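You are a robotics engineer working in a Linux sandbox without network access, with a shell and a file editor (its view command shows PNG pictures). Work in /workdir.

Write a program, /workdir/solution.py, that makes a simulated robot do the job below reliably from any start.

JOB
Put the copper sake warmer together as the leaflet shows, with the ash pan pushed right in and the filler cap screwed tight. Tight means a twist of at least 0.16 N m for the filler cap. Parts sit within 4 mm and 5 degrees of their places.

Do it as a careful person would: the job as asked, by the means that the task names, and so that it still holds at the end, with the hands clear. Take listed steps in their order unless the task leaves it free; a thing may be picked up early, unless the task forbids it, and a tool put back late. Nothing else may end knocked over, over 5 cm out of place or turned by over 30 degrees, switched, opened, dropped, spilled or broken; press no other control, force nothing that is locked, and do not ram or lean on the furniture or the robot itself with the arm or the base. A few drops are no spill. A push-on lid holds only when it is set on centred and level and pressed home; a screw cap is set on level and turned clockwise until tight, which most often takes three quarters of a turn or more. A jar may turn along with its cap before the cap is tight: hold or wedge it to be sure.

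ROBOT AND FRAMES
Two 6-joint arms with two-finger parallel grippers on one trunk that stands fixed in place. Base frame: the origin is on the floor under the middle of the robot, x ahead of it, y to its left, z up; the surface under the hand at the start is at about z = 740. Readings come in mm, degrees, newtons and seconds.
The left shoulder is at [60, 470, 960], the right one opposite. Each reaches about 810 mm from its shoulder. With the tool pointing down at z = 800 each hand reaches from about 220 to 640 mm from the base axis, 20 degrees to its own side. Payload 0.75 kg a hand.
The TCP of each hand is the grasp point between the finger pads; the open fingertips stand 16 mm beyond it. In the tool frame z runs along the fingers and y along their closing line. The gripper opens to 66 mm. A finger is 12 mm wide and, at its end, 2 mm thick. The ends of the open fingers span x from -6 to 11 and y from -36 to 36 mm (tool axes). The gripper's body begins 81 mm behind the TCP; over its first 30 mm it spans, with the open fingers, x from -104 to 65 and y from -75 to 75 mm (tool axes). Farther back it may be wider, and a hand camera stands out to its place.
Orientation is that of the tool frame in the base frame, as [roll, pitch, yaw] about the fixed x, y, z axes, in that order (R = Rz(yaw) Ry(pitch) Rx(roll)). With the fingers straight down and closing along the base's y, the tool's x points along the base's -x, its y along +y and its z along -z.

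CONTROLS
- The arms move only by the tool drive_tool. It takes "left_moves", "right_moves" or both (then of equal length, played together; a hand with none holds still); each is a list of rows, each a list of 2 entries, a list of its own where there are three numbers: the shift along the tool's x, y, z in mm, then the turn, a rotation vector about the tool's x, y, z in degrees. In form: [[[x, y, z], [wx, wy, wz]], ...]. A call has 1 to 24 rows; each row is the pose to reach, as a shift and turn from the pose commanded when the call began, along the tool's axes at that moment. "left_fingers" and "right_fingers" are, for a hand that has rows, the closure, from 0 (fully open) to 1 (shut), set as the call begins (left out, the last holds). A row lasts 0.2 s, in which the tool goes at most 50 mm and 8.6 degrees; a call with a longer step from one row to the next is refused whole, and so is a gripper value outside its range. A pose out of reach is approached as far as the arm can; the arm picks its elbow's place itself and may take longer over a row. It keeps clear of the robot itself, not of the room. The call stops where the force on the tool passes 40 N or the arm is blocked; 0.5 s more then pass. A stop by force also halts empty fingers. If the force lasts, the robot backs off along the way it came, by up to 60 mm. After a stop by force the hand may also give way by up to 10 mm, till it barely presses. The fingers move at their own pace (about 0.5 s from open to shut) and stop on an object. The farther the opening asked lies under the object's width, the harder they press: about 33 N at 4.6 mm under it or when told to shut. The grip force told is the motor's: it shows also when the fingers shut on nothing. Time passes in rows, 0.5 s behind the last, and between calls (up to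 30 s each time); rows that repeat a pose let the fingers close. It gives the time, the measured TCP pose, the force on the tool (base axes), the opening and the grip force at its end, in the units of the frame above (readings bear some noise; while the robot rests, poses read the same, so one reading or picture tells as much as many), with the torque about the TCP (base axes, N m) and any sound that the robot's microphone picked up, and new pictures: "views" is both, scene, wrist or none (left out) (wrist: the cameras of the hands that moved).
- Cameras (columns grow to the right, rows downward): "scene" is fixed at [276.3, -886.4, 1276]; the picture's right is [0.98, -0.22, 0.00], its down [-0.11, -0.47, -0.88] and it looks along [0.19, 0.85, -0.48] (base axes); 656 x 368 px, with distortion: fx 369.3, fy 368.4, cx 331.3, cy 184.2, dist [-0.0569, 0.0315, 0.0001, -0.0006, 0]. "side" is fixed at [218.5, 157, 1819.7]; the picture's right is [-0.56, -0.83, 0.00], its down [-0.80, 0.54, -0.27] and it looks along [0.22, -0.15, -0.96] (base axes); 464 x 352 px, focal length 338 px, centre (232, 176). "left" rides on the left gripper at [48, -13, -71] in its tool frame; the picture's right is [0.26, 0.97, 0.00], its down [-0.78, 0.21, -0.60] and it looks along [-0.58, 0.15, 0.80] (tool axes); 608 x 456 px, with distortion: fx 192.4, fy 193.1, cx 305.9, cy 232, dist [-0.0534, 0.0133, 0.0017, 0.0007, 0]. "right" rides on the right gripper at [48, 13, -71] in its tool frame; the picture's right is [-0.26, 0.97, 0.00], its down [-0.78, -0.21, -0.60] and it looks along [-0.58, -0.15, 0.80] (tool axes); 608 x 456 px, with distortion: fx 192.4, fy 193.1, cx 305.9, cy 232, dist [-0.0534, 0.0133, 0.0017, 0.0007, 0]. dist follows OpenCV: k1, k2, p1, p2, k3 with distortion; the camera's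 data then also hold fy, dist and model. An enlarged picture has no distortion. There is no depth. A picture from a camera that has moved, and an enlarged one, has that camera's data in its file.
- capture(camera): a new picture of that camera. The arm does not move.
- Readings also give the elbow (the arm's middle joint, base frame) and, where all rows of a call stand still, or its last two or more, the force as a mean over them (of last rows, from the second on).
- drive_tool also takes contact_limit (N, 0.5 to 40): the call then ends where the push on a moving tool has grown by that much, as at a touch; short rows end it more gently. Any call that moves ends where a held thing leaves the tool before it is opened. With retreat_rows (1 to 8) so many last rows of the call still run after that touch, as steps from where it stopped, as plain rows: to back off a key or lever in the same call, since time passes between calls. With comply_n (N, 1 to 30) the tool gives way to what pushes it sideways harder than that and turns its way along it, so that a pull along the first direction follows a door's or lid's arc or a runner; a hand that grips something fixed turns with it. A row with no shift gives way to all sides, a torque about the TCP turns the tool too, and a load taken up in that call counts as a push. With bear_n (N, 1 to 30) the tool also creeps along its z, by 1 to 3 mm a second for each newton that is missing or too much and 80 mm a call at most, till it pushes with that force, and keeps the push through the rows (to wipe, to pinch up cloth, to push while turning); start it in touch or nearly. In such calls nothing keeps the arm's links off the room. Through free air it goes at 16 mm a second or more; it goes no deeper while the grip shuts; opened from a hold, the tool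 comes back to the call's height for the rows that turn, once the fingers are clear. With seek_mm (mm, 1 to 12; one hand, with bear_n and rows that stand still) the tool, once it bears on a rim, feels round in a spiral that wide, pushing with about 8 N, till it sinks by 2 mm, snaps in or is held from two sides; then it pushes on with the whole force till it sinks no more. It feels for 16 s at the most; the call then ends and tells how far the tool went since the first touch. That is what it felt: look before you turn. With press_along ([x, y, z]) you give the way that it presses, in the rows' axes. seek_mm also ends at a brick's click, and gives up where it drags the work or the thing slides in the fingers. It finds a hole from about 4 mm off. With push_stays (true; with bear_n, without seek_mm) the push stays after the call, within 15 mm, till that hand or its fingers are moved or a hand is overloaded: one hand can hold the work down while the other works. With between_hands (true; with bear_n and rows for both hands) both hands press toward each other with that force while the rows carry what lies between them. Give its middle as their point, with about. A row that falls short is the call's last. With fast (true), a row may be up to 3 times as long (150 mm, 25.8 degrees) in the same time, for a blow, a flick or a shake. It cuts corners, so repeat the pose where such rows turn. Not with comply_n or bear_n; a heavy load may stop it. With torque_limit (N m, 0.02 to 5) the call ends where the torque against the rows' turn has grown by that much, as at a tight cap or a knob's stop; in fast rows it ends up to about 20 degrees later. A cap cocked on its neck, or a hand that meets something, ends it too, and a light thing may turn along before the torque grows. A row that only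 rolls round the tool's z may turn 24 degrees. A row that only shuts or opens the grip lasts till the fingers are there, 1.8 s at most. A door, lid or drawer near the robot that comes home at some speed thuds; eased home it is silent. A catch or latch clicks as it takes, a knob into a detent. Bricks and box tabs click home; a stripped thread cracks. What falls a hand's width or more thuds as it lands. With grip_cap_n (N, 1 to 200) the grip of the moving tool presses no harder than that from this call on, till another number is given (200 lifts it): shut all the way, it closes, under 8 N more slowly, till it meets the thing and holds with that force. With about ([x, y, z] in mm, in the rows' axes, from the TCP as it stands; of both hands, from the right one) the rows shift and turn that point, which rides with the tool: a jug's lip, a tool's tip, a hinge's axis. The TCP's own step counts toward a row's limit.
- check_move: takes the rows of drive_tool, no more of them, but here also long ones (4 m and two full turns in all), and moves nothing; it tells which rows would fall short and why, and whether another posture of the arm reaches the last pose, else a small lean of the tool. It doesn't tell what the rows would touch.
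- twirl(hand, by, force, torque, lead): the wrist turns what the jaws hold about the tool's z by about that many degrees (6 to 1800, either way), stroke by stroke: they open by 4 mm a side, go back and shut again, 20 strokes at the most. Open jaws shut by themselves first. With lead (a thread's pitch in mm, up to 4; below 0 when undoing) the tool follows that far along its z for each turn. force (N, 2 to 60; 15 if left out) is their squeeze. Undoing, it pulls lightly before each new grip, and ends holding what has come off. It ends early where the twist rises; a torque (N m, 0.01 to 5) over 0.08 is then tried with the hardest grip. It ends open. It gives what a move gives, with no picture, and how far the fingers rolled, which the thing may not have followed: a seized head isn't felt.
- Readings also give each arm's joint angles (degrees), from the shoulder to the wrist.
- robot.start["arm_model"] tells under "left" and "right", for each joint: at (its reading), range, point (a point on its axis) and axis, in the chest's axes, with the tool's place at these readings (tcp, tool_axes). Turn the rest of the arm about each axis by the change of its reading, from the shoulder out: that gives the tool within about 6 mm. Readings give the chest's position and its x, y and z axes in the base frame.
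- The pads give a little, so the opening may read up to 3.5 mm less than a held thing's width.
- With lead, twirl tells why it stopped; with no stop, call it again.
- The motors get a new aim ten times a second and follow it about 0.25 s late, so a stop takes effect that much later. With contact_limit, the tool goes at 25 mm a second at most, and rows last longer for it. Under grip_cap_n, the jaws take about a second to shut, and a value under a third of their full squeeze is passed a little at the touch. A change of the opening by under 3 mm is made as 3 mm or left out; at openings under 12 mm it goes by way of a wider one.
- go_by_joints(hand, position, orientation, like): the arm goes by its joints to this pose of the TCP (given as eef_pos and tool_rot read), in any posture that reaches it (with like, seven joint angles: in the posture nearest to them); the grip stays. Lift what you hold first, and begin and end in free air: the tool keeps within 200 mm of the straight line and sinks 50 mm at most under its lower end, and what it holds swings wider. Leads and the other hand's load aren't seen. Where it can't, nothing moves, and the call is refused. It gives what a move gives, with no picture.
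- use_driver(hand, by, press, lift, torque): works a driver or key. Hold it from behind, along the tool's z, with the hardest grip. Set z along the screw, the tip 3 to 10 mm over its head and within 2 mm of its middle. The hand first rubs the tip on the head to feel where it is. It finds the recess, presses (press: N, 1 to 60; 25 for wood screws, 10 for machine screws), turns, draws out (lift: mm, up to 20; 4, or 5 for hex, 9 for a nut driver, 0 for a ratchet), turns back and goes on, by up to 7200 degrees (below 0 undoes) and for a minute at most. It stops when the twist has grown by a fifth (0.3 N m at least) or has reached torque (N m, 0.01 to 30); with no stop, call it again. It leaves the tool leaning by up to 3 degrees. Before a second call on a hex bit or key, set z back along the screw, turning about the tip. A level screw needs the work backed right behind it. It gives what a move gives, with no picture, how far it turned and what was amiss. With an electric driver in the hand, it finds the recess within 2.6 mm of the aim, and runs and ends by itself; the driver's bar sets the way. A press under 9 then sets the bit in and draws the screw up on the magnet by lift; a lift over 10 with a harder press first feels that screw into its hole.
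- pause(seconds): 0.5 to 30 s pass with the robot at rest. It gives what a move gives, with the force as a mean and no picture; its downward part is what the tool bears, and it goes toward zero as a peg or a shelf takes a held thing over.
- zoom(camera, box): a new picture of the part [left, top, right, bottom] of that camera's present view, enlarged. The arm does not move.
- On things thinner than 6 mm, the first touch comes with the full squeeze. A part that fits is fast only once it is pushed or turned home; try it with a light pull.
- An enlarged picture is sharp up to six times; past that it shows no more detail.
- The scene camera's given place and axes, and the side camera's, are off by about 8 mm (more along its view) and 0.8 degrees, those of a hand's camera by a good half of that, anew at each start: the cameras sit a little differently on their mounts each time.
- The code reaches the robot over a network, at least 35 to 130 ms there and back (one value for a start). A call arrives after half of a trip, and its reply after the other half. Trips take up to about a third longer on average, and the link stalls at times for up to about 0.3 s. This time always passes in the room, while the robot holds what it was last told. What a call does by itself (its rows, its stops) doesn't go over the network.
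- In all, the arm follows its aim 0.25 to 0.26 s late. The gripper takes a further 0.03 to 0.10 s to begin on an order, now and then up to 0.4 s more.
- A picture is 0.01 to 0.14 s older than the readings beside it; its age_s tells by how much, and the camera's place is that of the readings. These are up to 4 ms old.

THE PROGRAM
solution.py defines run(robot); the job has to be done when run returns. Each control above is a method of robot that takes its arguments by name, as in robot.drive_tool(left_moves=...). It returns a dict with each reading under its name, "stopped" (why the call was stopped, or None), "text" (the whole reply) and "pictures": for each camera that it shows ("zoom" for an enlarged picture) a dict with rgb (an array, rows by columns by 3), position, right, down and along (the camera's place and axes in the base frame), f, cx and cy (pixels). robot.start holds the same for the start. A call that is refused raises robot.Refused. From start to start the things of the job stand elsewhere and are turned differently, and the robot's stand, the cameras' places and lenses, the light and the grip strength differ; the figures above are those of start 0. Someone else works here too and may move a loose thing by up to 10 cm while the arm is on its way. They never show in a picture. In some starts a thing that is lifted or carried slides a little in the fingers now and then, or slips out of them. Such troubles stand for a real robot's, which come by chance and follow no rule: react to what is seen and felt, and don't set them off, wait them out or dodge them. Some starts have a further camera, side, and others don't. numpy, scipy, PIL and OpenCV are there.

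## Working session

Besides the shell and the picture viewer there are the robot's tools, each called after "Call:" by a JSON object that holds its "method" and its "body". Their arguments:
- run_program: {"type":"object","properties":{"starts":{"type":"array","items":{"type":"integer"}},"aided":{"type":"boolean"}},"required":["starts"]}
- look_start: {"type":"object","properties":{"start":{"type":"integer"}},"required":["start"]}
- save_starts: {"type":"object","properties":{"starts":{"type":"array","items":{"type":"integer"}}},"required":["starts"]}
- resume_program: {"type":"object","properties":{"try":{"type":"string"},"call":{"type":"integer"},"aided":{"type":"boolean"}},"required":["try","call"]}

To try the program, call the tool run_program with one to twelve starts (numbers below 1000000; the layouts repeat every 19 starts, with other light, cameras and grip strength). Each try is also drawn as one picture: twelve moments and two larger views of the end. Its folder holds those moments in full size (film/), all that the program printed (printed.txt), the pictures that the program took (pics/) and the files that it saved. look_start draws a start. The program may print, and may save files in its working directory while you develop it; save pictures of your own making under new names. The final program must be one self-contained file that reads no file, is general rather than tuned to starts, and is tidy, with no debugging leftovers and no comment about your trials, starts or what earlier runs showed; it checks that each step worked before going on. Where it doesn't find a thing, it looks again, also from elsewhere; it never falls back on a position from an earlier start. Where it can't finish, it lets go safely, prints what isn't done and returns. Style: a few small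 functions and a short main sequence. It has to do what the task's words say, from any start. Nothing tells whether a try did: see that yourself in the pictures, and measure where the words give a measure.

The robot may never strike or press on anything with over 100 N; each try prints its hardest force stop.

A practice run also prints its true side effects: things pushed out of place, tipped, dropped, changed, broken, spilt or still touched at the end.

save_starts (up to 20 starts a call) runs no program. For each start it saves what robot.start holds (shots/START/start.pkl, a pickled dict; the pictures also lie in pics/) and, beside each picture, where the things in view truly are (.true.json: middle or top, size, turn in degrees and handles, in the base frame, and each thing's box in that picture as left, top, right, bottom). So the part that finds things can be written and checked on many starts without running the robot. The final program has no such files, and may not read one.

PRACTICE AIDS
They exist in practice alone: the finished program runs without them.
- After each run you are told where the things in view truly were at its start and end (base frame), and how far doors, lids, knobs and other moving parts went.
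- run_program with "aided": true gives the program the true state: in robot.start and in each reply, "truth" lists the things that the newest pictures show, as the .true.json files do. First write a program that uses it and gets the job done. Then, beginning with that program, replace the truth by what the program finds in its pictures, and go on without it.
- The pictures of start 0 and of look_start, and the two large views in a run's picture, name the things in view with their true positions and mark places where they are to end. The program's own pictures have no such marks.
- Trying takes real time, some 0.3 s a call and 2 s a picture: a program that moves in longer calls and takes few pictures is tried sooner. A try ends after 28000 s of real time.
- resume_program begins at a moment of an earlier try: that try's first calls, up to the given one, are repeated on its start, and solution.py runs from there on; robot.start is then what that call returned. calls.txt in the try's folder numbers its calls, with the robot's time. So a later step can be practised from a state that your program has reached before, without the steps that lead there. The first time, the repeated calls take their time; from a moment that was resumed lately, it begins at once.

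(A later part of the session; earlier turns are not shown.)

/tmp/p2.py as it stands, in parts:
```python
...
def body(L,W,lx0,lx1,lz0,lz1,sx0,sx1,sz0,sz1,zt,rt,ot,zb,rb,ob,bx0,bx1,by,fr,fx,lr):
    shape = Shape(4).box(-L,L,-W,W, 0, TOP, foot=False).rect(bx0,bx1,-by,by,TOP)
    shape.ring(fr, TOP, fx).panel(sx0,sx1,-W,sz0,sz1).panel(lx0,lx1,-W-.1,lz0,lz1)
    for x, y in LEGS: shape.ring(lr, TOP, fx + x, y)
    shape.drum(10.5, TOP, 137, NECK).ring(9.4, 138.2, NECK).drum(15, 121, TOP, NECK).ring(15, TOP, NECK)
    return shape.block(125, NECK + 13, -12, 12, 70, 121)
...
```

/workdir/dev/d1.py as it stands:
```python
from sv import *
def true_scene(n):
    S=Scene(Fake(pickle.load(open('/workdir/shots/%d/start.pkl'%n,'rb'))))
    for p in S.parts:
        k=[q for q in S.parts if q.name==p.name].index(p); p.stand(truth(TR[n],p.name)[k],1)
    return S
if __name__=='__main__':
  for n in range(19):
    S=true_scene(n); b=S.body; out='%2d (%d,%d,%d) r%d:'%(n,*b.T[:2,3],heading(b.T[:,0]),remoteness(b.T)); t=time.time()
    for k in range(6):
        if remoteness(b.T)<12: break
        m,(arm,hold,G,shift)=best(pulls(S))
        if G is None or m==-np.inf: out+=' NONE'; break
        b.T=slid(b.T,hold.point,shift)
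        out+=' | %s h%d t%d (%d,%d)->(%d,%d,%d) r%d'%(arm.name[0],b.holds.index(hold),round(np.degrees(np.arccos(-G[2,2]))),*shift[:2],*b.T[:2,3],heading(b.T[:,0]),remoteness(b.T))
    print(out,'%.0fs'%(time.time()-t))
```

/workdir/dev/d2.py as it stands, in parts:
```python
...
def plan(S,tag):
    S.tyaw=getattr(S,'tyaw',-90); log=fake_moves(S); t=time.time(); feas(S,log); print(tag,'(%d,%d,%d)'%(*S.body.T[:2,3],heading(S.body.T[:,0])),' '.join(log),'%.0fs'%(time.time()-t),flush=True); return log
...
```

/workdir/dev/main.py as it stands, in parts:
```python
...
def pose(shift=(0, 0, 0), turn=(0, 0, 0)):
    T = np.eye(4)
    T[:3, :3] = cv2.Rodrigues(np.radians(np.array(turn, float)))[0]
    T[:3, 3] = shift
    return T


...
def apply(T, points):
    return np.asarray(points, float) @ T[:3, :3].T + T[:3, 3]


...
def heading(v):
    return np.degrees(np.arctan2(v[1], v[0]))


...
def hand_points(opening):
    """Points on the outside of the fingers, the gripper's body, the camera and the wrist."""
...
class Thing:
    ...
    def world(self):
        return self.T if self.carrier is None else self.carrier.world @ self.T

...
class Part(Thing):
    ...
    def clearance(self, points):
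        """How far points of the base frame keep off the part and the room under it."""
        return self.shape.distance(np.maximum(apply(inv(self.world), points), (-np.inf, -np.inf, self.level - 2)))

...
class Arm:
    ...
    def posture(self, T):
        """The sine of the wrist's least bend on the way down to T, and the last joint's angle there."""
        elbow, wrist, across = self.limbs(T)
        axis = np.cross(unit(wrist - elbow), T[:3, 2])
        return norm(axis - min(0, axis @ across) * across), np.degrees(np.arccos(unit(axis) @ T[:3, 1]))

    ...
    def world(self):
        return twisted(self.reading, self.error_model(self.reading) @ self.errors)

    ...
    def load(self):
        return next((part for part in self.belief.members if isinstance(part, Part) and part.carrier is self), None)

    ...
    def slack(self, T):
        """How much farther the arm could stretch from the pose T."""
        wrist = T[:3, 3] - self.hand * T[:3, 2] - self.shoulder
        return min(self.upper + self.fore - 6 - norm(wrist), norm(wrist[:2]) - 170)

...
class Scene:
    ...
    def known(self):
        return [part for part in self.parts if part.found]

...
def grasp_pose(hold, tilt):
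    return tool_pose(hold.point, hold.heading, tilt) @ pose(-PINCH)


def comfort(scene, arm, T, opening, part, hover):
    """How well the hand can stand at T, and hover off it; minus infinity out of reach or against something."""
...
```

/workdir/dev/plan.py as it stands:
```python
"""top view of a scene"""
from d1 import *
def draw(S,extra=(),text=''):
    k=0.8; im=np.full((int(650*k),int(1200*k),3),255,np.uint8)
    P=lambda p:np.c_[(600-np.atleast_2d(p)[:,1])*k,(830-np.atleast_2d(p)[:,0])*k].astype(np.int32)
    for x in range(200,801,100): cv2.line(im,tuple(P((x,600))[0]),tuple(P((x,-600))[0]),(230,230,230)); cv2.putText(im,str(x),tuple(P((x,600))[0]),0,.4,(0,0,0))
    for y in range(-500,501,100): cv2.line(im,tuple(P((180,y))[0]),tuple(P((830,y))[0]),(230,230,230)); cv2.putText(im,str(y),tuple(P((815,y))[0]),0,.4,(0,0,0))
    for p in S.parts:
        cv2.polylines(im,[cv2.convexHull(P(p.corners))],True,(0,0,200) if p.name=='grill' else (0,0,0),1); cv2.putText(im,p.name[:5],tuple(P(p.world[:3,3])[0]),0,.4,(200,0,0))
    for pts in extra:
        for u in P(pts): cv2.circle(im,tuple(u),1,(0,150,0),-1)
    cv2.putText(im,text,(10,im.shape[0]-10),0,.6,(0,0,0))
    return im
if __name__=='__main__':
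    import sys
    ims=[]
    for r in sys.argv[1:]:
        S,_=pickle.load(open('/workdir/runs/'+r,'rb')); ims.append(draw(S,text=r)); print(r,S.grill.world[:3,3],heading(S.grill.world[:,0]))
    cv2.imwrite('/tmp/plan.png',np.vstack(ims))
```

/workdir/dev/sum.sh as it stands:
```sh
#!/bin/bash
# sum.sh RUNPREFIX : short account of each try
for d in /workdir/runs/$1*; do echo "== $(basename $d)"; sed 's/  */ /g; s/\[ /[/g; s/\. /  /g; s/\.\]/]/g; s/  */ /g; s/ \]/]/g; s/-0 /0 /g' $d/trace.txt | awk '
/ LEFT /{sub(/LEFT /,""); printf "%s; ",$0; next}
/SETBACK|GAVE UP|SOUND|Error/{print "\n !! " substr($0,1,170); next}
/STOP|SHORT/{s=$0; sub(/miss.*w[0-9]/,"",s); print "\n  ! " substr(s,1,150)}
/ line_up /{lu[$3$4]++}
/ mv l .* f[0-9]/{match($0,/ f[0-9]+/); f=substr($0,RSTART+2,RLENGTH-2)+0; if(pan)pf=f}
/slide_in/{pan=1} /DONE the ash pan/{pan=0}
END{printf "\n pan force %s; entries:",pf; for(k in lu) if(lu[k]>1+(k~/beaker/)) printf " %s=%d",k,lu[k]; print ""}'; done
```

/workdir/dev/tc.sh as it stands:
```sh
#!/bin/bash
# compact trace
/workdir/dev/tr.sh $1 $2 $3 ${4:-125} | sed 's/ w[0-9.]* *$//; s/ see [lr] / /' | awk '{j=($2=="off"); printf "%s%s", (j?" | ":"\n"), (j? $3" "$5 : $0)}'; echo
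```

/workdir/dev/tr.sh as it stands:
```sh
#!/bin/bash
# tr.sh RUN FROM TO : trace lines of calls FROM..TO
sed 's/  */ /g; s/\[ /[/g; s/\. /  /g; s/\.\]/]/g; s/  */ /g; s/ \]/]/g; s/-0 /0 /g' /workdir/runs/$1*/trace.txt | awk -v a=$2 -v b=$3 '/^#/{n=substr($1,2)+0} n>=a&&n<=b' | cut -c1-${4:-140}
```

Call:
{"method": "run_program", "body": {"starts": [35,36,23,24,25,26]}}

```text
start 35: the program ran to its end; ended at 1016 s after 690 calls; force stops 0; side effects: none; picture: runs/050_start35/film.png
truly, at the start (base frame, mm): copper warmer body middle [602.0, -95.0, 809.0], turned -71.0 degrees; ash pan middle [486.0, 143.0, 755.0], turned -83.0 degrees; iron fire pot middle [528.0, 336.0, 778.0], turned -104.0 degrees; charcoal briquette middle [527.0, 258.0, 763.0], turned -89.0 degrees; snack grill middle [649.0, 168.0, 772.0], turned -7.0 degrees; bath cover middle [463.0, -401.0, 757.0], turned -79.0 degrees; tin beaker middle [618.0, -319.0, 798.0], turned -87.0 degrees; beaker lid middle [420.0, -146.0, 754.0], turned -75.0 degrees; tin beaker middle [675.0, -391.0, 798.0], turned -82.0 degrees; beaker lid middle [319.0, -110.0, 754.0], turned -98.0 degrees; sake thermometer middle [629.0, 354.0, 786.0], turned -90.0 degrees; filler cap middle [410.0, 7.0, 749.0], turned -79.0 degrees
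truly, at the end (base frame, mm): copper warmer body middle [462.0, -5.0, 809.0], turned -118.0 degrees; ash pan middle [470.0, 103.0, 768.0], turned -118.0 degrees; iron fire pot middle [509.0, 81.0, 844.0], turned -132.0 degrees; charcoal briquette middle [510.0, 81.0, 875.0], turned -102.0 degrees; snack grill middle [510.0, 82.0, 882.0], turned -118.0 degrees; bath cover middle [451.0, -26.0, 876.0], turned -118.0 degrees; tin beaker middle [488.0, -7.0, 842.0], turned -56.0 degrees; beaker lid middle [457.0, -66.0, 907.0], turned -58.0 degrees; tin beaker middle [457.0, -66.0, 842.0], turned -51.0 degrees; beaker lid middle [488.0, -8.0, 907.0], turned -156.0 degrees; sake thermometer middle [403.0, -41.0, 841.0], turned -119.0 degrees; filler cap middle [397.0, -126.0, 876.0], turned -116.0 degrees
#297 the left arm does not get through
#555 the beaker lid does not sit in its place

start 36: the program ran to its end; ended at 956 s after 623 calls; force stops 0; side effects: none; picture: runs/050_start36/film.png
truly, at the start (base frame, mm): copper warmer body middle [613.0, -89.0, 809.0], turned -78.0 degrees; ash pan middle [426.0, 189.0, 755.0], turned -98.0 degrees; iron fire pot middle [526.0, 333.0, 778.0], turned -80.0 degrees; charcoal briquette middle [414.0, 282.0, 763.0], turned -73.0 degrees; snack grill middle [639.0, 253.0, 772.0], turned -14.0 degrees; bath cover middle [441.0, -354.0, 757.0], turned -98.0 degrees; tin beaker middle [682.0, -325.0, 798.0], turned -71.0 degrees; beaker lid middle [357.0, -17.0, 754.0], turned -75.0 degrees; tin beaker middle [571.0, -438.0, 798.0], turned -58.0 degrees; beaker lid middle [391.0, -111.0, 754.0], turned -81.0 degrees; sake thermometer middle [629.0, 354.0, 786.0], turned -90.0 degrees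; filler cap middle [446.0, -31.0, 749.0], turned -109.0 degrees
truly, at the end (base frame, mm): copper warmer body middle [460.0, 3.0, 809.0], turned -118.0 degrees; ash pan middle [466.0, 112.0, 768.0], turned -118.0 degrees; iron fire pot middle [507.0, 91.0, 844.0], turned -108.0 degrees; charcoal briquette middle [507.0, 90.0, 875.0], turned -87.0 degrees; snack grill middle [507.0, 91.0, 882.0], turned -118.0 degrees; bath cover middle [448.0, -19.0, 876.0], turned -118.0 degrees; tin beaker middle [454.0, -59.0, 842.0], turned -35.0 degrees; beaker lid middle [484.0, -1.0, 907.0], turned -133.0 degrees; tin beaker middle [484.0, -1.0, 842.0], turned -10.0 degrees; beaker lid middle [453.0, -60.0, 907.0], turned -80.0 degrees; sake thermometer middle [399.0, -33.0, 841.0], turned -119.0 degrees; filler cap middle [395.0, -118.0, 876.0], turned -136.0 degrees

start 23: the program ran to its end; ended at 883 s after 574 calls; force stops 0; side effects: none; picture: runs/050_start23/film.png
truly, at the start (base frame, mm): copper warmer body middle [585.0, -84.0, 809.0], turned -96.0 degrees; ash pan middle [399.0, 166.0, 755.0], turned -66.0 degrees; iron fire pot middle [551.0, 287.0, 778.0], turned -85.0 degrees; charcoal briquette middle [395.0, 285.0, 763.0], turned -81.0 degrees; snack grill middle [715.0, 158.0, 772.0], turned 28.0 degrees; bath cover middle [446.0, -384.0, 757.0], turned -60.0 degrees; tin beaker middle [628.0, -295.0, 798.0], turned -101.0 degrees; beaker lid middle [399.0, -130.0, 754.0], turned -91.0 degrees; tin beaker middle [604.0, -397.0, 798.0], turned -63.0 degrees; beaker lid middle [434.0, -221.0, 754.0], turned -117.0 degrees; sake thermometer middle [629.0, 354.0, 786.0], turned -90.0 degrees; filler cap middle [406.0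, -72.0, 749.0], turned -90.0 degrees
truly, at the end (base frame, mm): copper warmer body middle [467.0, -22.0, 809.0], turned -108.0 degrees; ash pan middle [455.0, 86.0, 768.0], turned -108.0 degrees; iron fire pot middle [497.0, 73.0, 844.0], turned -101.0 degrees; charcoal briquette middle [497.0, 73.0, 875.0], turned -100.0 degrees; snack grill middle [498.0, 72.0, 882.0], turned 72.0 degrees; bath cover middle [459.0, -46.0, 876.0], turned -108.0 degrees; tin beaker middle [471.0, -85.0, 842.0], turned -73.0 degrees; beaker lid middle [470.0, -85.0, 907.0], turned -93.0 degrees; tin beaker middle [493.0, -21.0, 842.0], turned -22.0 degrees; beaker lid middle [494.0, -21.0, 907.0], turned -121.0 degrees; sake thermometer middle [413.0, -69.0, 841.0], turned -111.0 degrees; filler cap middle [424.0, -153.0, 876.0], turned -67.0 degrees
#194 the fire pot is not where it was
#329 the bath cover does not sit in its place

start 24: the program ran to its end; ended at 903 s after 625 calls; force stops 1, the hardest at 40 N; side effects: none; picture: runs/050_start24/film.png
truly, at the start (base frame, mm): copper warmer body middle [621.0, 46.0, 809.0], turned -67.0 degrees; ash pan middle [397.0, 182.0, 755.0], turned -94.0 degrees; iron fire pot middle [551.0, 448.0, 778.0], turned -78.0 degrees; charcoal briquette middle [541.0, 353.0, 763.0], turned -129.0 degrees; snack grill middle [648.0, 306.0, 772.0], turned 7.0 degrees; bath cover middle [392.0, -263.0, 757.0], turned -102.0 degrees; tin beaker middle [548.0, -174.0, 798.0], turned -61.0 degrees; beaker lid middle [420.0, -56.0, 754.0], turned -82.0 degrees; tin beaker middle [553.0, -326.0, 798.0], turned -54.0 degrees; beaker lid middle [421.0, -130.0, 754.0], turned -100.0 degrees; sake thermometer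 middle [629.0, 454.0, 786.0], turned -90.0 degrees; filler cap middle [394.0, 68.0, 749.0], turned -69.0 degrees
truly, at the end (base frame, mm): copper warmer body middle [475.0, -18.0, 809.0], turned -121.0 degrees; ash pan middle [488.0, 90.0, 768.0], turned -121.0 degrees; iron fire pot middle [527.0, 67.0, 844.0], turned -123.0 degrees; charcoal briquette middle [528.0, 66.0, 875.0], turned -163.0 degrees; snack grill middle [527.0, 67.0, 882.0], turned 59.0 degrees; bath cover middle [463.0, -38.0, 876.0], turned -121.0 degrees; tin beaker middle [500.0, -23.0, 842.0], turned -51.0 degrees; beaker lid middle [500.0, -23.0, 907.0], turned -119.0 degrees; tin beaker middle [467.0, -78.0, 842.0], turned -28.0 degrees; beaker lid middle [467.0, -79.0, 907.0], turned -147.0 degrees; sake thermometer middle [414.0, -50.0, 841.0], turned -121.0 degrees; filler cap middle [404.0, -135.0, 876.0], turned -83.0 degrees

start 25: the program ran to its end; ended at 816 s after 561 calls; force stops 0; side effects: none; picture: runs/050_start25/film.png
truly, at the start (base frame, mm): copper warmer body middle [582.0, -37.0, 809.0], turned -92.0 degrees; ash pan middle [407.0, 119.0, 755.0], turned -87.0 degrees; iron fire pot middle [551.0, 313.0, 778.0], turned -93.0 degrees; charcoal briquette middle [327.0, 209.0, 763.0], turned -96.0 degrees; snack grill middle [713.0, 226.0, 772.0], turned 39.0 degrees; bath cover middle [445.0, -347.0, 757.0], turned -86.0 degrees; tin beaker middle [581.0, -309.0, 798.0], turned -88.0 degrees; beaker lid middle [404.0, -93.0, 754.0], turned -82.0 degrees; tin beaker middle [562.0, -418.0, 798.0], turned -73.0 degrees; beaker lid middle [348.0, -190.0, 754.0], turned -69.0 degrees; sake thermometer middle [629.0, 354.0, 786.0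], turned -90.0 degrees; filler cap middle [388.0, 26.0, 749.0], turned -73.0 degrees
truly, at the end (base frame, mm): copper warmer body middle [475.0, -10.0, 809.0], turned -116.0 degrees; ash pan middle [480.0, 98.0, 768.0], turned -116.0 degrees; iron fire pot middle [519.0, 79.0, 844.0], turned -117.0 degrees; charcoal briquette middle [520.0, 79.0, 875.0], turned -97.0 degrees; snack grill middle [520.0, 78.0, 882.0], turned 63.0 degrees; bath cover middle [464.0, -32.0, 876.0], turned -117.0 degrees; tin beaker middle [469.0, -73.0, 842.0], turned -56.0 degrees; beaker lid middle [501.0, -14.0, 907.0], turned -117.0 degrees; tin beaker middle [501.0, -14.0, 842.0], turned -24.0 degrees; beaker lid middle [469.0, -73.0, 907.0], turned -65.0 degrees; sake thermometer middle [415.0, -48.0, 841.0], turned -118.0 degrees; filler cap middle [414.0, -133.0, 876.0], turned -92.0 degrees

start 26: the program ran to its end; ended at 1004 s after 676 calls; force stops 0; side effects: none; picture: runs/050_start26/film.png
truly, at the start (base frame, mm): copper warmer body middle [628.0, 24.0, 809.0], turned -86.0 degrees; ash pan middle [410.0, 233.0, 755.0], turned -77.0 degrees; iron fire pot middle [553.0, 389.0, 778.0], turned -102.0 degrees; charcoal briquette middle [448.0, 407.0, 763.0], turned -58.0 degrees; snack grill middle [747.0, 316.0, 772.0], turned -14.0 degrees; bath cover middle [473.0, -297.0, 757.0], turned -78.0 degrees; tin beaker middle [644.0, -217.0, 798.0], turned -83.0 degrees; beaker lid middle [403.0, -40.0, 754.0], turned -76.0 degrees; tin beaker middle [595.0, -333.0, 798.0], turned -90.0 degrees; beaker lid middle [471.0, -136.0, 754.0], turned -98.0 degrees; sake thermometer middle [629.0, 454.0, 786.0], turned -90.0 degrees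; filler cap middle [411.0, 94.0, 749.0], turned -70.0 degrees
truly, at the end (base frame, mm): copper warmer body middle [459.0, -5.0, 809.0], turned -116.0 degrees; ash pan middle [462.0, 104.0, 768.0], turned -116.0 degrees; iron fire pot middle [504.0, 85.0, 844.0], turned -128.0 degrees; charcoal briquette middle [503.0, 84.0, 875.0], turned -85.0 degrees; snack grill middle [504.0, 84.0, 882.0], turned 64.0 degrees; bath cover middle [448.0, -27.0, 876.0], turned -116.0 degrees; tin beaker middle [483.0, -7.0, 842.0], turned -60.0 degrees; beaker lid middle [483.0, -6.0, 907.0], turned -102.0 degrees; tin beaker middle [454.0, -68.0, 842.0], turned -55.0 degrees; beaker lid middle [454.0, -67.0, 907.0], turned -89.0 degrees; sake thermometer middle [399.0, -44.0, 841.0], turned -117.0 degrees; filler cap middle [398.0, -128.0, 876.0], turned -109.0 degrees
#122 the body is not where it was
#152 the bath cover is not where it was
```

```bash
cd /workdir && dev/sum.sh 050_ | grep -v '^$' | cut -c1-460; wc -l /tmp/d3.txt; grep -c NONE /tmp/d3.txt; grep NONE /tmp/d3.txt | sed 's/\/t/\//g'
```

```text
== 050_start23
  ! #100 mv r [-58 41 -1] .9 f10 STOP ed in row 10 (right hand): the arm was blocked; the commanded pose is now the measured one 
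#181 ash pan [-0.1 0 -0.1 0.1 -0.4 0]; 
 !! #194 SETBACK the fire pot is not where it was
#231 fire pot [0.4 -0.4 0.6 0 0.4 -0]; #269 briquette [0.1 0.1 -0.1 0.2 0.2 -0]; #297 grill [0 -0.3 0.4 0.1 -0.3 -0.2]; #329 bath cover [-0.4 1 1.7 1.8 1.6 -0]; 
 !! #329 SETBACK the bath cover does not sit in its place
#366 bath cover [-0.1 -0.1 0.1 -0.2 -0.1 0]; #393 beaker [0.4 -0.7 0.3 -0.2 0.4 -0]; #420 beaker [-0.8 -0.2 0.1 -0.3 0 -0]; #448 beaker lid [0.5 0.3 0.5 0.4 -0.2 -0]; #477 beaker lid [-0.2 -0.1 0.2 0.3 -0.1 0]; #510 thermometer [0.6 1.1 0 0.2 0.2 -0]; #572 filler cap [-0.2 0.2 -0.5 -0.2 0.1 -0]; 
 pan force 8; entries: bathcover=2
== 050_start24
  ! #139 mv r [-119 -18 -1] .5 f10 STOP at 40 N (the readings are from after the stop); the commanded pose is now the measured one 
#238 ash pan [0 -0.2 -0.2 0.2 -0.2 -0]; #276 fire pot [0.4 0.3 0.4 -0.2 0.4 -0]; #325 briquette [1 -0.3 0.5 0.1 0.1 0]; #354 grill [-0.2 0.2 0.5 0.2 -0.3 -0.2]; #386 bath cover [-1 -0.2 0.6 -0.3 0 -0]; #423 beaker [-0.1 -1.3 -0.3 -0.2 0.3 0]; #452 beaker [0.5 -0.3 0.9 -0.2 0.1 0]; #485 beaker lid [-0.5 -0.6 0.9 0.4 0.1 0]; #512 beaker lid [0 -0.4 -0.3 0.3 0.2 0]; #559 thermometer [0.1 0.6 0.3 0 -0.2 -0]; #623 filler cap [-0.5 -0.1 -0.1 -0.1 0.4 0]; 
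 pan force 11; entries: briquettefire=4
== 050_start25
#208 ash pan [-0.5 -0.7 -0.8 -0.2 0.8 0]; #250 fire pot [-0.4 -0.5 0.2 0 0.6 -0]; #276 briquette [0.8 0.9 0.7 0.1 -0.2 0]; #307 grill [0.1 0 0.3 0.2 -0.2 -0.3]; #342 bath cover [-0.5 -0.5 0.4 -0.2 0 -0]; #371 beaker [0.1 -1.1 0.5 -0.2 0 -0]; #404 beaker [-0.6 -0.2 0.6 -0.3 -0.2 -0]; #435 beaker lid [-0.1 0 0.1 0.4 -0.1 0]; #467 beaker lid [-0.5 0 0 0.3 -0.3 0]; #502 thermometer [-0.3 0.8 0.1 0.4 0.2 0]; #559 filler cap [-0.3 0.2 -0.5 0 0.2 0]; 
 pan force 9; entries:
== 050_start26
 !! #122 SETBACK the body is not where it was
  ! #152 mv r [0 0 -134] .0 STOP w 8 (right hand): the held thing left the tool; the commanded pose is now the measured one 
 !! #152 SETBACK the bath cover is not where it was
#284 ash pan [-0.1 -0.8 0 0.1 -0.2 0]; #322 fire pot [0.5 0.1 0.6 -0.2 0.3 -0]; #366 briquette [-0.1 -0.5 0 0.6 0.3 -0]; #395 grill [-0.5 0 0.9 -0.4 0.4 -0]; #428 bath cover [0.2 0 0 -0.1 -0.2 0.1]; #464 beaker [0.2 0.3 0 -0.5 0.1 0]; #495 beaker [-1.3 0.2 -0.7 0.1 0.4 -0]; #523 beaker lid [-0.1 0.3 0.8 0.2 0.1 -0]; #550 beaker lid [0.2 0.2 0.6 0.8 -0.2 -0]; #601 thermometer [0.7 0.8 0.8 0 -0.2 -0]; #674 filler cap [-0.9 -0.5 0 -0.3 0.1 0]; 
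 pan force 12; entries: briquettefire=2 thermometerbath=2
== 050_start35
#273 ash pan [-0.4 -0.3 -0.4 -0.1 0 0]; 
  ! #297 mv l [24 -24 -15] 5.8 SHORT the arm is stretched
 !! #297 SETBACK the left arm does not get through
#333 fire pot [-0.2 -0.6 0.4 0.3 0.5 -0]; #359 briquette [0.9 -0.3 0.4 0.3 -0.1 0]; #400 grill [0.3 -0.1 0.8 0.4 -0.2 -0]; #430 bath cover [0 -0.4 -0.7 -0.1 -0.2 -0.1]; #461 beaker [-0.1 0.5 0 0.1 0.7 0]; #488 beaker [-0.4 -0.5 -1.6 0.1 0.7 0]; #527 beaker lid [0.3 -0.3 0.3 0.5 0.2 -0]; #555 beaker lid [-0.2 -0.8 3.3 0.8 -1 0]; 
 !! #555 SETBACK the beaker lid does not sit in its place
#578 beaker lid [-0.3 0.5 0.6 0.6 -0.9 0]; #623 thermometer [0 0.6 0.7 -0.2 -0.4 0]; #688 filler cap [-0.9 -0.3 0.2 0.2 0.4 -0]; 
 pan force 9; entries: beakerlid=3 firepot=2 thermometerbath=2
== 050_start36
#270 ash pan [-0.2 -0.7 -0.9 -0.4 0 0]; #302 fire pot [0.6 0.1 0.4 -0.1 0.5 -0]; #330 briquette [0.3 -0.9 0.3 0.5 -0.1 -0]; #373 grill [0.5 -0.3 0.7 0.3 -0.2 0]; #405 bath cover [-0.4 -0.3 0.2 -0.1 0 0.1]; #439 beaker [0.1 -0.5 -0.2 0.1 0.4 0]; #467 beaker [-0.3 -0.5 -0.1 0.1 0.7 0]; #495 beaker lid [-0.3 -0.8 0.3 0.2 0.1 -0]; #523 beaker lid [-0.4 -0.4 0.5 0.2 -0.2 0]; #558 thermometer [-0.3 0.6 0.4 0 -0.4 0]; #621 filler cap [-0.2 -0.2 -0.3 -0.1 0 0]; 
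 pan force 5; entries:
74 /tmp/d3.txt
2
14 (465,11,-106) las5(6) rbe10(2) rbe15(1) rfi15(7) R3 as:10/25 fi:4/15 br:3/15 ASIDE gr:NONE ba:4/15 be:4/30 be:2/20 be:5/25 be:2/15 th:7/35 fi:7/0 60s
29 (462,3,-114) las5(6) lgr15(2) rbe10(2) rbe15(1) rfi15(7) R3 as:10/25 fi:5/20 br:4/15 gr:1/15 ba:4/15 be:4/30 be:1/15 be:4/20 be:2/15 th:7/30 ASIDE rfi20(11) fi:NONE 14s
```

```bash
cd /workdir && dev/tc.sh 050_start23 90 110 130; dev/tc.sh 050_start24 130 150 130; dev/tc.sh 050_start26 108 128 130
```

```text
#90 mv r [0 0 169] miss [0.8 1 1.4 0.1 -0.4 0.3] F [2 1 -7]
#91 mv r [232 5 -1] miss [1.1 0.7 -3.3 0 0.4 0.1] F [-12 -8 -1]
#92 mv r [-1 -1 -47] miss [-3.1 0 -11.9 -0.3 1 -0.1] F [14 8 3]
#93 body 0.79 n366 [0.4 -0.6 0 -0.2 -0.1 0]
#94 mv r [4 0 -28] miss [0.3 0.9 8 0.1 -0.3 -0] F [2 1 5]
#95 body 0.83 n187 [0 -0.6 -0.1 -0.1 -0.1 -0.1]
#96 mv r [-2 -1 -8] miss [0 0.3 -0.4 -0.1 -0.1 0.1] F [3 2 4]
#97 body 0.79 n203 [-0.1 -0.1 0 -0.1 0 0]
#98 mv r [1 12 -28] miss [-0.4 -0.3 0.9 0.1 0.1 0.2] F [-15 -11 2]
#99 grip 0 -> 7.9
#100 mv r [-58 41 -1] miss [28.6 -19.4 0.5 -0.2 0.2 -2.5] F [-15 -11 -3] w7.9 f10 STOP ed in row 10 (right hand): the arm was bloc
#101 mv r [-86 62 -1] miss [13.3 -5.6 -2.8 -0.6 -0.7 -1.3] F [19 8 -13] w7.9 f10 
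#102 mv r [0 0 0] miss [-5.5 2.4 0.1 0.1 0.3 0.2] F [-1 4 -5]
#103 grip 30 -> 30.0
#104 mv r [-5 -14 42] miss [5.9 -5 -4.9 -0.5 -0.4 0.4] F [11 14 -4]
#105 mv r [0 0 85] miss [1.1 -0.2 1.3 -0.1 -0.4 0.1] F [1 2 -6]
#106 mv r [-18 14 39] miss [0.1 0 1.8 0 0.1 0.1] F [-10 -16 -5]
#107 body 0.84 n652 [6 -6.4 0 -0.1 0 -1.2]
#107 DONE the body
#107 CHECKPOINT 2
#107 slide_in
#108 mv r [-50 -241 14] miss [-2.8 -1.4 -1.4 0.5 0.1 0.3] F [9 8 4]
#109 mv r [-48 -240 16] miss [-1.1 0.1 -1 1 -0.3 0] F [9 0 2]
#109 take left ash pan tilt25 hd90
#110 grip 34 -> 34.3

#130 grip 30 -> 30.0
#131 mv r [0 0 188] miss [-0.8 0.5 -0.2 -0.1 0 0.3] F [1 0 -6]
#132 mv r [139 323 0] miss [3.3 -0.4 -7.6 -1.3 0.5 -0.3] F [-14 -13 -4]
#133 mv r [-3 0 -62] miss [1.2 -1.4 -0.7 0.1 0 -0.3] F [3 2 4]
#134 body 0.83 n356 [0.4 -0.4 -0.1 -0.1 0 0.2]
#135 mv r [-1 1 -39] miss [0.8 0.1 -0.9 0.1 0 -0] F [2 4 3]
#136 body 0.89 n107 [-0.2 0.4 0 0.1 0 -0]
#137 mv r [23 11 -23] miss [1 0.3 0.7 0.1 -0.1 0.2] F [-16 -14 2]
#138 grip 0 -> 8.5
#139 mv r [-119 -18 -1] miss [113.4 14.7 0.5 0.8 0.2 24.1] F [-21 -17 2] w8.5 f10 STOP at 40 N (the readings are from after the st
#140 mv r [-116 -16 -0] miss [6.5 -6.3 -1.8 0.8 -0.9 -2.1] F [17 10 -5] w8.5 f10 
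#141 mv r [-122 -10 1] miss [-0.9 1.7 1.5 1.1 -2 -0.7] F [16 17 -6] w9.8 f10 
#142 mv r [0 0 0] miss [-1 -0.1 -0.2 1 -1.2 -0.8] F [2 11 -0]
#143 grip 30 -> 29.5
#144 mv r [-24 10 34] miss [1.6 -1.2 -4.4 -1.4 0 1.5] F [0 0 -6]
#145 mv r [0 0 123] miss [-0.8 -0.2 -0.3 0 0.1 0.1] F [1 2 -6]
#146 mv r [11 95 7] miss [0.8 1 0.3 -0.2 0.1 0.3] F [-9 -14 -4]
#147 body 0.82 n611 [4.6 23 -0.3 -0.1 0 -6.4]
#147 DONE the body
#147 CHECKPOINT 2
#147 slide_in
#148 mv r [-42 -247 15] miss [-2.7 -3 1.2 0.5 0.1 -0.3] F [8 8 1]
#149 mv r [-40 -243 14] miss [0.9 1.8 0.1 0.9 -0.6 0.2] F [7 1 2]
#149 take left ash pan tilt25 hd90
#150 grip 34 -> 34.3

#108 mv l [1 -7 -125] miss [0.5 -0.6 0.2 0.3 0 0.2] F [-8 19 2]
#109 filler cap 0.79 n111 [-0.1 0.1 0.1 0.1 0.1 -0]
#110 mv l [-2 2 -26] miss [0 -0.3 -0.4 0 0 -0.3] F [-4 11 7]
#111 mv l [0 0 0] miss [0 -0.1 0 0 0 0] F [-5 10 6]
#112 grip 50 -> 50.2
#113 mv l [-3 14 42] miss [-1.7 0.3 -0.3 -0.3 0 -0.1] F [8 -21 -6]
#114 filler cap 0.85 n135 [2 -1.4 0.4 0 0.1 0]
#114 set_aside grill
#115 mv l [-4 9 177] miss [1.9 0.5 2.6 -0.3 -0.1 -0] F [-8 20 -6]
#116 mv l [3 303 34] miss [-1.6 2 2 -0.7 0.1 0.4] F [6 -9 0]
#117 mv l [4 301 32] miss [-0.3 0.1 -2.8 -0.9 0.2 -0.1] F [-4 -1 -4]
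#117 take right body tilt45 hd90
#118 grip 30 -> 30.3
#119 mv r [143 200 -30] miss [-1.1 -0.8 -4.8 -0.6 0.9 -0.2] F [-8 -6 -2]
#120 mv r [144 201 -25] miss [1.2 -0.8 -5.8 -0.8 0.3 0] F [-14 -14 -2]
#121 mv r [-1 1 -64] miss [-0.7 1.6 -2.7 0 -0.1 0.1] F [2 2 4]
#122 body 0.20/0.20/0.20 n362 NO
#122 SETBACK the body is not where it was
#122 recover
#123 mv r [0 0 0] miss [0.1 -0.5 -1.2 0 0.1 0] F [4 4 3]
#124 grip 50 -> 50.2
#125 mv r [-25 -2 35] miss [-0.1 0 1.8 0 0 -0.2] F [14 14 -1]
#126 mv r [0 0 37] miss [-1.1 0.4 1.9 0.2 -0.2 0.5] F [1 3 -5]
#127 mv r [-130 -200 27] miss [-1.4 -0.6 5.6 0.7 -0.2 -0.3] F [9 6 1]
#128 mv r [-129 -199 21] miss [-0.9 1.7 -2.8 0.5 -0.6 0] F [6 1 2]
```

```bash
cd /workdir && dev/tc.sh 050_start23 310 329 130; dev/tc.sh 050_start35 288 300 130;  dev/tc.sh 050_start35 538 555 130
```

```text
#310 mv r [0 0 60] miss [-0.4 0.6 -3.8 -0.2 0.3 0.1] F [1 0 -11]
#311 bath cover 0.85 n251 [-1 -0.1 -3.6 -0.7 4.4 0]
#311 carry bath cover
#312 mv r [0 0 139] miss [-2.2 1.1 -0.4 -0.3 0 0.3] F [2 0 -10]
#313 mv r [48 321 0] miss [-0.4 0.6 -4.2 -1.2 -0.2 -0.1] F [-4 -5 -1]
#314 mv r [0 -1 -38] miss [1.1 0.2 -1.5 -0.2 0.1 -0.3] F [3 3 2]
#315 body 0.96 n67 [-0.1 -0.1 0.1 0 0 -0]
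#315 bath cover 0.78 n263 [-1.3 -0.2 -4.2 -0.5 4.3 0]
#315 line_up bath cover body
#316 body 0.97 n68 [0 -0.1 0 0 0 0]
#316 bath cover 0.79 n230 [-0.1 0.1 -0.3 0.1 0.1 0] | 41.0 28.5
#317 mv r [-20 38 -10] miss [0.5 -0.8 -0.3 0.1 0.1 0] F [-8 -10 -3]
#318 body 0.94 n26 [0 0 0 0 0 0.1]
#318 bath cover 0.83 n264 [0 0.1 -0.1 0 0 0] | 1.7 11.2
#319 mv r [-2 0 -6] miss [-0.5 -1.4 -3 -0.3 0.1 -0] F [17 21 -2]
#320 body 0.97 n23 [0 0 0 0 0 0]
#320 bath cover 0.79 n264 [0 0.1 0 0.1 -0.2 0] | 1.3 1.3
#321 mv r [0 1 -2] miss [-0.3 0.1 4.1 0 -0.2 0] F [2 2 -3] w13.5 f2 
#322 mv r [-2 4 -4] miss [-1 0.6 0.7 -0.5 -0.3 0.1] F [-15 -28 -0] w13.5 f4 
#323 mv r [2 -2 -1] miss [-1.4 0.8 -1.5 -0.4 -0.3 0.1] F [18 17 0] w13.5 f4 
#324 body hidden
#324 bath cover 0.60/0.69 n263 [0.1 0 -0.2 -0.1 0 -0.3] | 1.2 -4.7
#325 mv r [0 -1 -3] miss [-0.1 0 4.2 -0.2 -0.2 -0] F [-3 -2 -4] w13.5 f1 
#325 leave bath cover body
#326 mv r [0 0 0] miss [0.9 0.8 2.9 0.2 -0.3 -0] F [17 21 1]
#327 grip 34 -> 33.7
#328 mv r [-2 -4 45] miss [0.1 0.2 1.2 0.1 -0.1 0.2] F [2 2 -6]
#329 body 0.94 n43 [-0.3 -0.3 0 0 0 -0]
#329 bath cover 0.80 n241 [-1.6 1.8 5.1 2 1.7 -0] | 0.8 5.7
#329 LEFT bath cover [-0.4 1 1.7 1.8 1.6 -0]
#329 SETBACK the bath cover does not sit in its place
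#329 recover

#288 mv l [-1 2 -1] miss [-0.5 0.5 -1.5 0 -0.1 -0.4] F [0 0 4]
#289 grip 0 -> 55.8
#290 mv l [0 0 60] miss [-1.8 1.1 -4.7 0.2 0.5 0.3] F [4 0 -10]
#291 fire pot 0.76 n207 [-0.1 0.6 0.8 0 -0.2 -0]
#291 carry fire pot
#292 mv l [0 0 104] miss [-1.1 0.9 -0.4 0.1 0 -0] F [3 0 -11]
#293 mv l [-19 -117 -4] miss [1.5 1.7 0.1 0.6 -0.2 0.2] F [-12 6 -6]
#294 mv l [-21 -118 -4] miss [1.9 -0.5 -0.3 0 -0.5 0.1] F [-13 9 -4]
#295 body 0.85 n240 [-0.1 0.9 -0.3 -0.1 0.2 -0.1]
#295 fire pot 0.71 n207 [-0.3 0.1 0.1 0.1 0.1 0]
#295 line_up fire pot body
#296 body 0.84 n107 [0 0 0.1 0 0 0]
#296 fire pot 0.71 n119 [0 0 0.2 0 0 -0] | 33.2 24.4
#297 mv l [24 -24 -15] miss [-23.6 22.4 6.8 0.1 -0.1 0.1] F [8 -5 -1] w55.8 SHORT the arm is stretched
#297 SETBACK the left arm does not get through
#297 recover
#297 draw_near
#297 seat fire pot body
#297 carry fire pot
#298 mv l [-6 5 17] miss [-1.4 0.3 1.9 0.2 0.3 -0] F [21 -15 -1]
#299 mv l [22 113 -1] miss [-2.7 0.9 1.5 -0.4 0.2 -0.4] F [16 -7 -2]
#300 mv l [25 113 -2] miss [-0.4 -1.3 0.5 -0.7 0.1 0.3] F [13 -3 -5]

#538 mv r [0 0 60] miss [0.6 0.1 0.6 0.1 -0.3 -0.3] F [0 0 -7]
#539 beaker lid 0.87 n159 [0.5 0.3 0.4 0 0.1 -0]
#539 carry beaker lid
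#540 mv r [0 0 139] miss [-0.6 -0.5 0.3 0.1 0 0.3] F [1 0 -6]
#541 mv r [80 155 -0] miss [0.5 -0.3 -4.7 -0.6 0.6 -0.2] F [-12 -12 -4]
#542 mv r [0 0 -11] miss [-0.7 -0.3 -2.1 -0.3 0.3 0] F [14 15 1]
#543 body 0.76 n49 [-0.2 -2.5 -0.2 -0.1 0.1 0.2]
#543 beaker lid 0.84 n159 [0 0 -0.1 0 -0.2 0]
#543 bath cover 0.78 n122 [-0.6 1.9 -0.9 0.2 0.1 -0.1]
#543 beaker 0.76 n57 [-0.4 0.1 0.6 0.1 0.3 0.1]
#543 line_up beaker lid beaker
#544 body hidden
#544 beaker lid 0.87 n134 [0 0 0 0 0 -0]
#544 beaker 0.85 n56 [-0.1 0 0.2 0 0.1 0] | 2.2 22.9
#545 mv r [1 1 -14] miss [-0.3 0 0.4 0 -0.4 0.1] F [0 0 4]
#546 body hidden
#546 beaker lid 0.86 n145 [0 0 0 0 0 0]
#546 beaker 0.88 n41 [-0.1 0 0.1 0 0 0] | 0.3 9.3
#547 mv r [0 0 -6] miss [-0.1 0.5 -0.7 -0.1 -0.1 -0.1] F [-1 -1 3]
#548 body hidden
#548 beaker lid 0.87 n159 [0 0 0 0 0 -0]
#548 beaker 0.88 n24 [0 0 0 0 0 -0] | 0.0 3.0
#549 mv r [0 0 -7] miss [0.8 -0.2 -1.7 0.1 0.4 -0.1] F [6 5 10] w13.3 f2 
#550 body hidden
#550 beaker lid 0.89 n158 [0.2 0.1 0.1 0.1 -0.5 -0] | 0.7 -5.5
#551 mv r [-1 1 -4] miss [0.8 0 3.5 0.3 -0.1 -0] F [-9 -8 5] w13.3 f1 
#551 leave beaker lid beaker
#552 mv r [0 0 0] miss [-0.3 0.1 0.1 -0.1 0.2 0] F [-11 -10 2]
#553 grip 34 -> 34.0
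#554 mv r [-5 -7 44] miss [1.8 -0.2 -1.3 0.1 0.1 -0.4] F [2 3 -6]
#555 body 0.82 n51 [-0.2 -1.3 -0.6 0 -0.1 0.1]
#555 bath cover 0.75 n117 [-0.6 0.9 -1.8 0.2 0 -0.1]
#555 beaker lid 0.75 n236 [-0.5 -1.1 3.8 0.9 -1.2 -0] | 1.0 3.3
#555 LEFT beaker lid [-0.2 -0.8 3.3 0.8 -1 0]
#555 SETBACK the beaker lid does not sit in its place
#555 recover
#555 seat beaker lid beaker
#555 take right beaker lid tilt20 hd30
```

```bash
cd /workdir && grep -n "take .* fire pot" runs/050_start35/trace.txt; cd dev; cat > /tmp/c2.py <<'EOF'
import sys; sys.path.insert(0,'/workdir/dev')
from plan import *
S,_=pickle.load(open('/workdir/runs/050_start35/ck_3.pkl','rb'))
p=S.pot; goals=[S.body.world@pose((FIRE_HOLE,0,66))@t for t in p.turns]; hover=85*UP
def why(arm,T,opening,part,hover):
    back=T@pose(-35*UP); pts=np.vstack([apply(q,hand_points(opening)) for q in (T,back)])
    room,who=min((x.clearance(pts).min(),x.name) for x in S.known() if x is not part)
    return 'hd%.0f sl%.0f b%.2f as%.0f r%.1f %s c%.1f'%(heading(T[:,1])-90,min(arm.slack(T),arm.slack(back),arm.slack(pose(hover)@T))-8,*arm.posture(T),room,who,comfort(S,arm,T,opening,part,hover))
for tilt in (10,15,20,25,30):
    G=grasp_pose(p.holds[0],tilt); r=sorted(((comfort(S,S.left,g@G,66,p,hover),why(S.left,g@G,66,p,hover)) for g in goals),reverse=True)[:3]; print(tilt,[x[1] for x in r])
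cv2.imwrite('/tmp/plan.png',draw(S))
EOF
python3 /tmp/c2.py; cd ..; dev/tc.sh 050_start35 274 289 130; dev/tc.sh 050_start35 300 322 130
```

```text
337:#279 take left fire pot tilt20 hd-15
376:#307 take left fire pot tilt20 hd-15
10 ['hd78 sl-53 b0.97 as120 r4.2 body c-inf', 'hd63 sl-45 b0.98 as105 r4.2 body c-inf', 'hd48 sl-37 b0.99 as90 r4.2 body c-inf']
15 ['hd-42 sl13 b0.89 as2 r3.9 body c-4.9', 'hd-27 sl12 b0.90 as16 r3.9 body c-5.2', 'hd-57 sl11 b0.90 as20 r3.9 body c-5.4']
20 ['hd-42 sl32 b0.81 as2 r3.7 body c-4.2', 'hd-27 sl30 b0.82 as18 r3.7 body c-4.5', 'hd-57 sl29 b0.83 as22 r3.7 body c-4.6']
25 ['hd-42 sl50 b0.71 as3 r3.4 body c-4.1', 'hd-27 sl48 b0.73 as20 r3.4 body c-4.4', 'hd-57 sl46 b0.74 as25 r3.4 body c-4.5']
30 ['hd-42 sl68 b0.60 as3 r3.3 body c-4.2', 'hd-27 sl65 b0.63 as24 r3.3 body c-4.5', 'hd-57 sl64 b0.64 as30 r3.3 body c-4.6']

#274 mv r [0 0 0] miss [-0.1 0.1 0 0.1 0.1 -0.1] F [2 1 6]
#275 grip 30 -> 29.9
#276 mv r [-13 -16 38] miss [-0.8 -0.1 -2.5 0 0 0.2] F [15 15 -2]
#276 DONE the ash pan
#276 CHECKPOINT 3
#276 seat fire pot body
#277 mv r [0 0 60] miss [-0.2 -0.6 -3 0 0 -0] F [-1 -2 -5]
#278 mv r [-109 -246 36] miss [-1.5 -2.3 6.2 0.9 -0.3 -0] F [9 7 1]
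#279 mv r [-107 -243 30] miss [-0.3 0.8 -0.3 0.8 -0.3 0.2] F [8 1 2]
#279 take left fire pot tilt20 hd-15
#280 grip 66 -> 66.0
#281 mv l [0 0 162] miss [0.2 -0.1 0.8 -0.2 -0.1 0.2] F [2 -1 -6]
#282 mv l [97 209 -1] miss [0.4 -0.2 -2.2 -0.7 0.2 -0.3] F [-9 2 -2]
#283 mv l [0 0 -98] miss [-1.1 0.4 -2.2 -0.1 0.8 -0.2] F [1 0 4]
#284 fire pot 0.73 n217 [-0.5 -0.3 0.1 0.1 0 -0]
#285 mv l [1 -1 -38] miss [0.6 0.9 0.7 0.5 -0.2 0.3] F [1 0 4]
#286 fire pot 0.73 n216 [0 0.5 0.4 0 -0.2 0]
#287 mv l [6 -3 -18] miss [0.6 -1.7 1.1 -0.2 -0.1 0.1] F [-8 1 2]
#288 mv l [-1 2 -1] miss [-0.5 0.5 -1.5 0 -0.1 -0.4] F [0 0 4]
#289 grip 0 -> 55.8

#300 mv l [25 113 -2] miss [-0.4 -1.3 0.5 -0.7 0.1 0.3] F [13 -3 -5]
#301 mv l [0 1 -135] miss [0.9 0 2.9 0.1 -0.1 0] F [1 0 1]
#302 fire pot 0.75 n207 [0 -0.1 -0.1 0 0.1 -0]
#303 mv l [-1 0 -27] miss [1.6 0.4 1.5 0.2 -0.3 -0.1] F [0 1 7]
#304 mv l [0 0 0] miss [0.1 0 -0.1 0 0 -0] F [-1 2 6]
#305 grip 66 -> 65.6
#306 mv l [-12 4 43] miss [0.4 -0.3 1.4 -0.4 -0.2 -0.2] F [10 -4 -6]
#307 fire pot 0.75 n147 [0.2 -0.2 0.6 0 0 -0]
#307 take left fire pot tilt20 hd-15
#308 grip 66 -> 65.6
#309 mv l [0 0 117] miss [0 0.9 0.8 0.1 -0.6 0.4] F [1 -1 -5]
#310 mv l [5 -3 -1] miss [0.1 1 -1.4 0.3 0.5 -0] F [-10 3 -3]
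#311 mv l [0 -1 -99] miss [-0.4 -0.6 -0.9 -0.3 0 -0.1] F [-2 1 3]
#312 fire pot 0.73 n217 [0.2 -0.1 -0.3 0.1 0 -0]
#313 mv l [1 0 -40] miss [0 -1 0.2 0 -0.2 0] F [2 -1 4]
#314 fire pot 0.77 n217 [-0.3 0.5 0.5 0 0 0]
#315 mv l [6 -1 -18] miss [1.1 0.4 1.9 -0.1 -0.1 0.1] F [-8 1 3]
#316 grip 0 -> 55.8
#317 mv l [0 0 60] miss [-0.9 1.2 -5.9 0.3 0.6 -0.1] F [4 -1 -11]
#318 fire pot 0.78 n204 [0.1 0.4 0.9 -0.1 0 -0]
#318 carry fire pot
#319 mv l [0 0 100] miss [-0.4 0.3 1 0 0 -0] F [2 -1 -9]
#320 mv l [-17 -258 -5] miss [1.2 0.6 -1.5 0.7 -0.1 0.2] F [-15 12 -8]
#321 body 0.86 n188 [-0.4 -1.1 0 -0.1 0 -0.1]
#321 fire pot 0.69 n205 [-0.1 0.1 -0.1 0.2 0 -0]
#321 line_up fire pot body
#322 body 0.95 n85 [0 0.1 0.1 0.1 0 0]
#322 fire pot 0.80 n151 [0 0 0.2 -0.1 -0.1 -0] | 3.0 23.1
```

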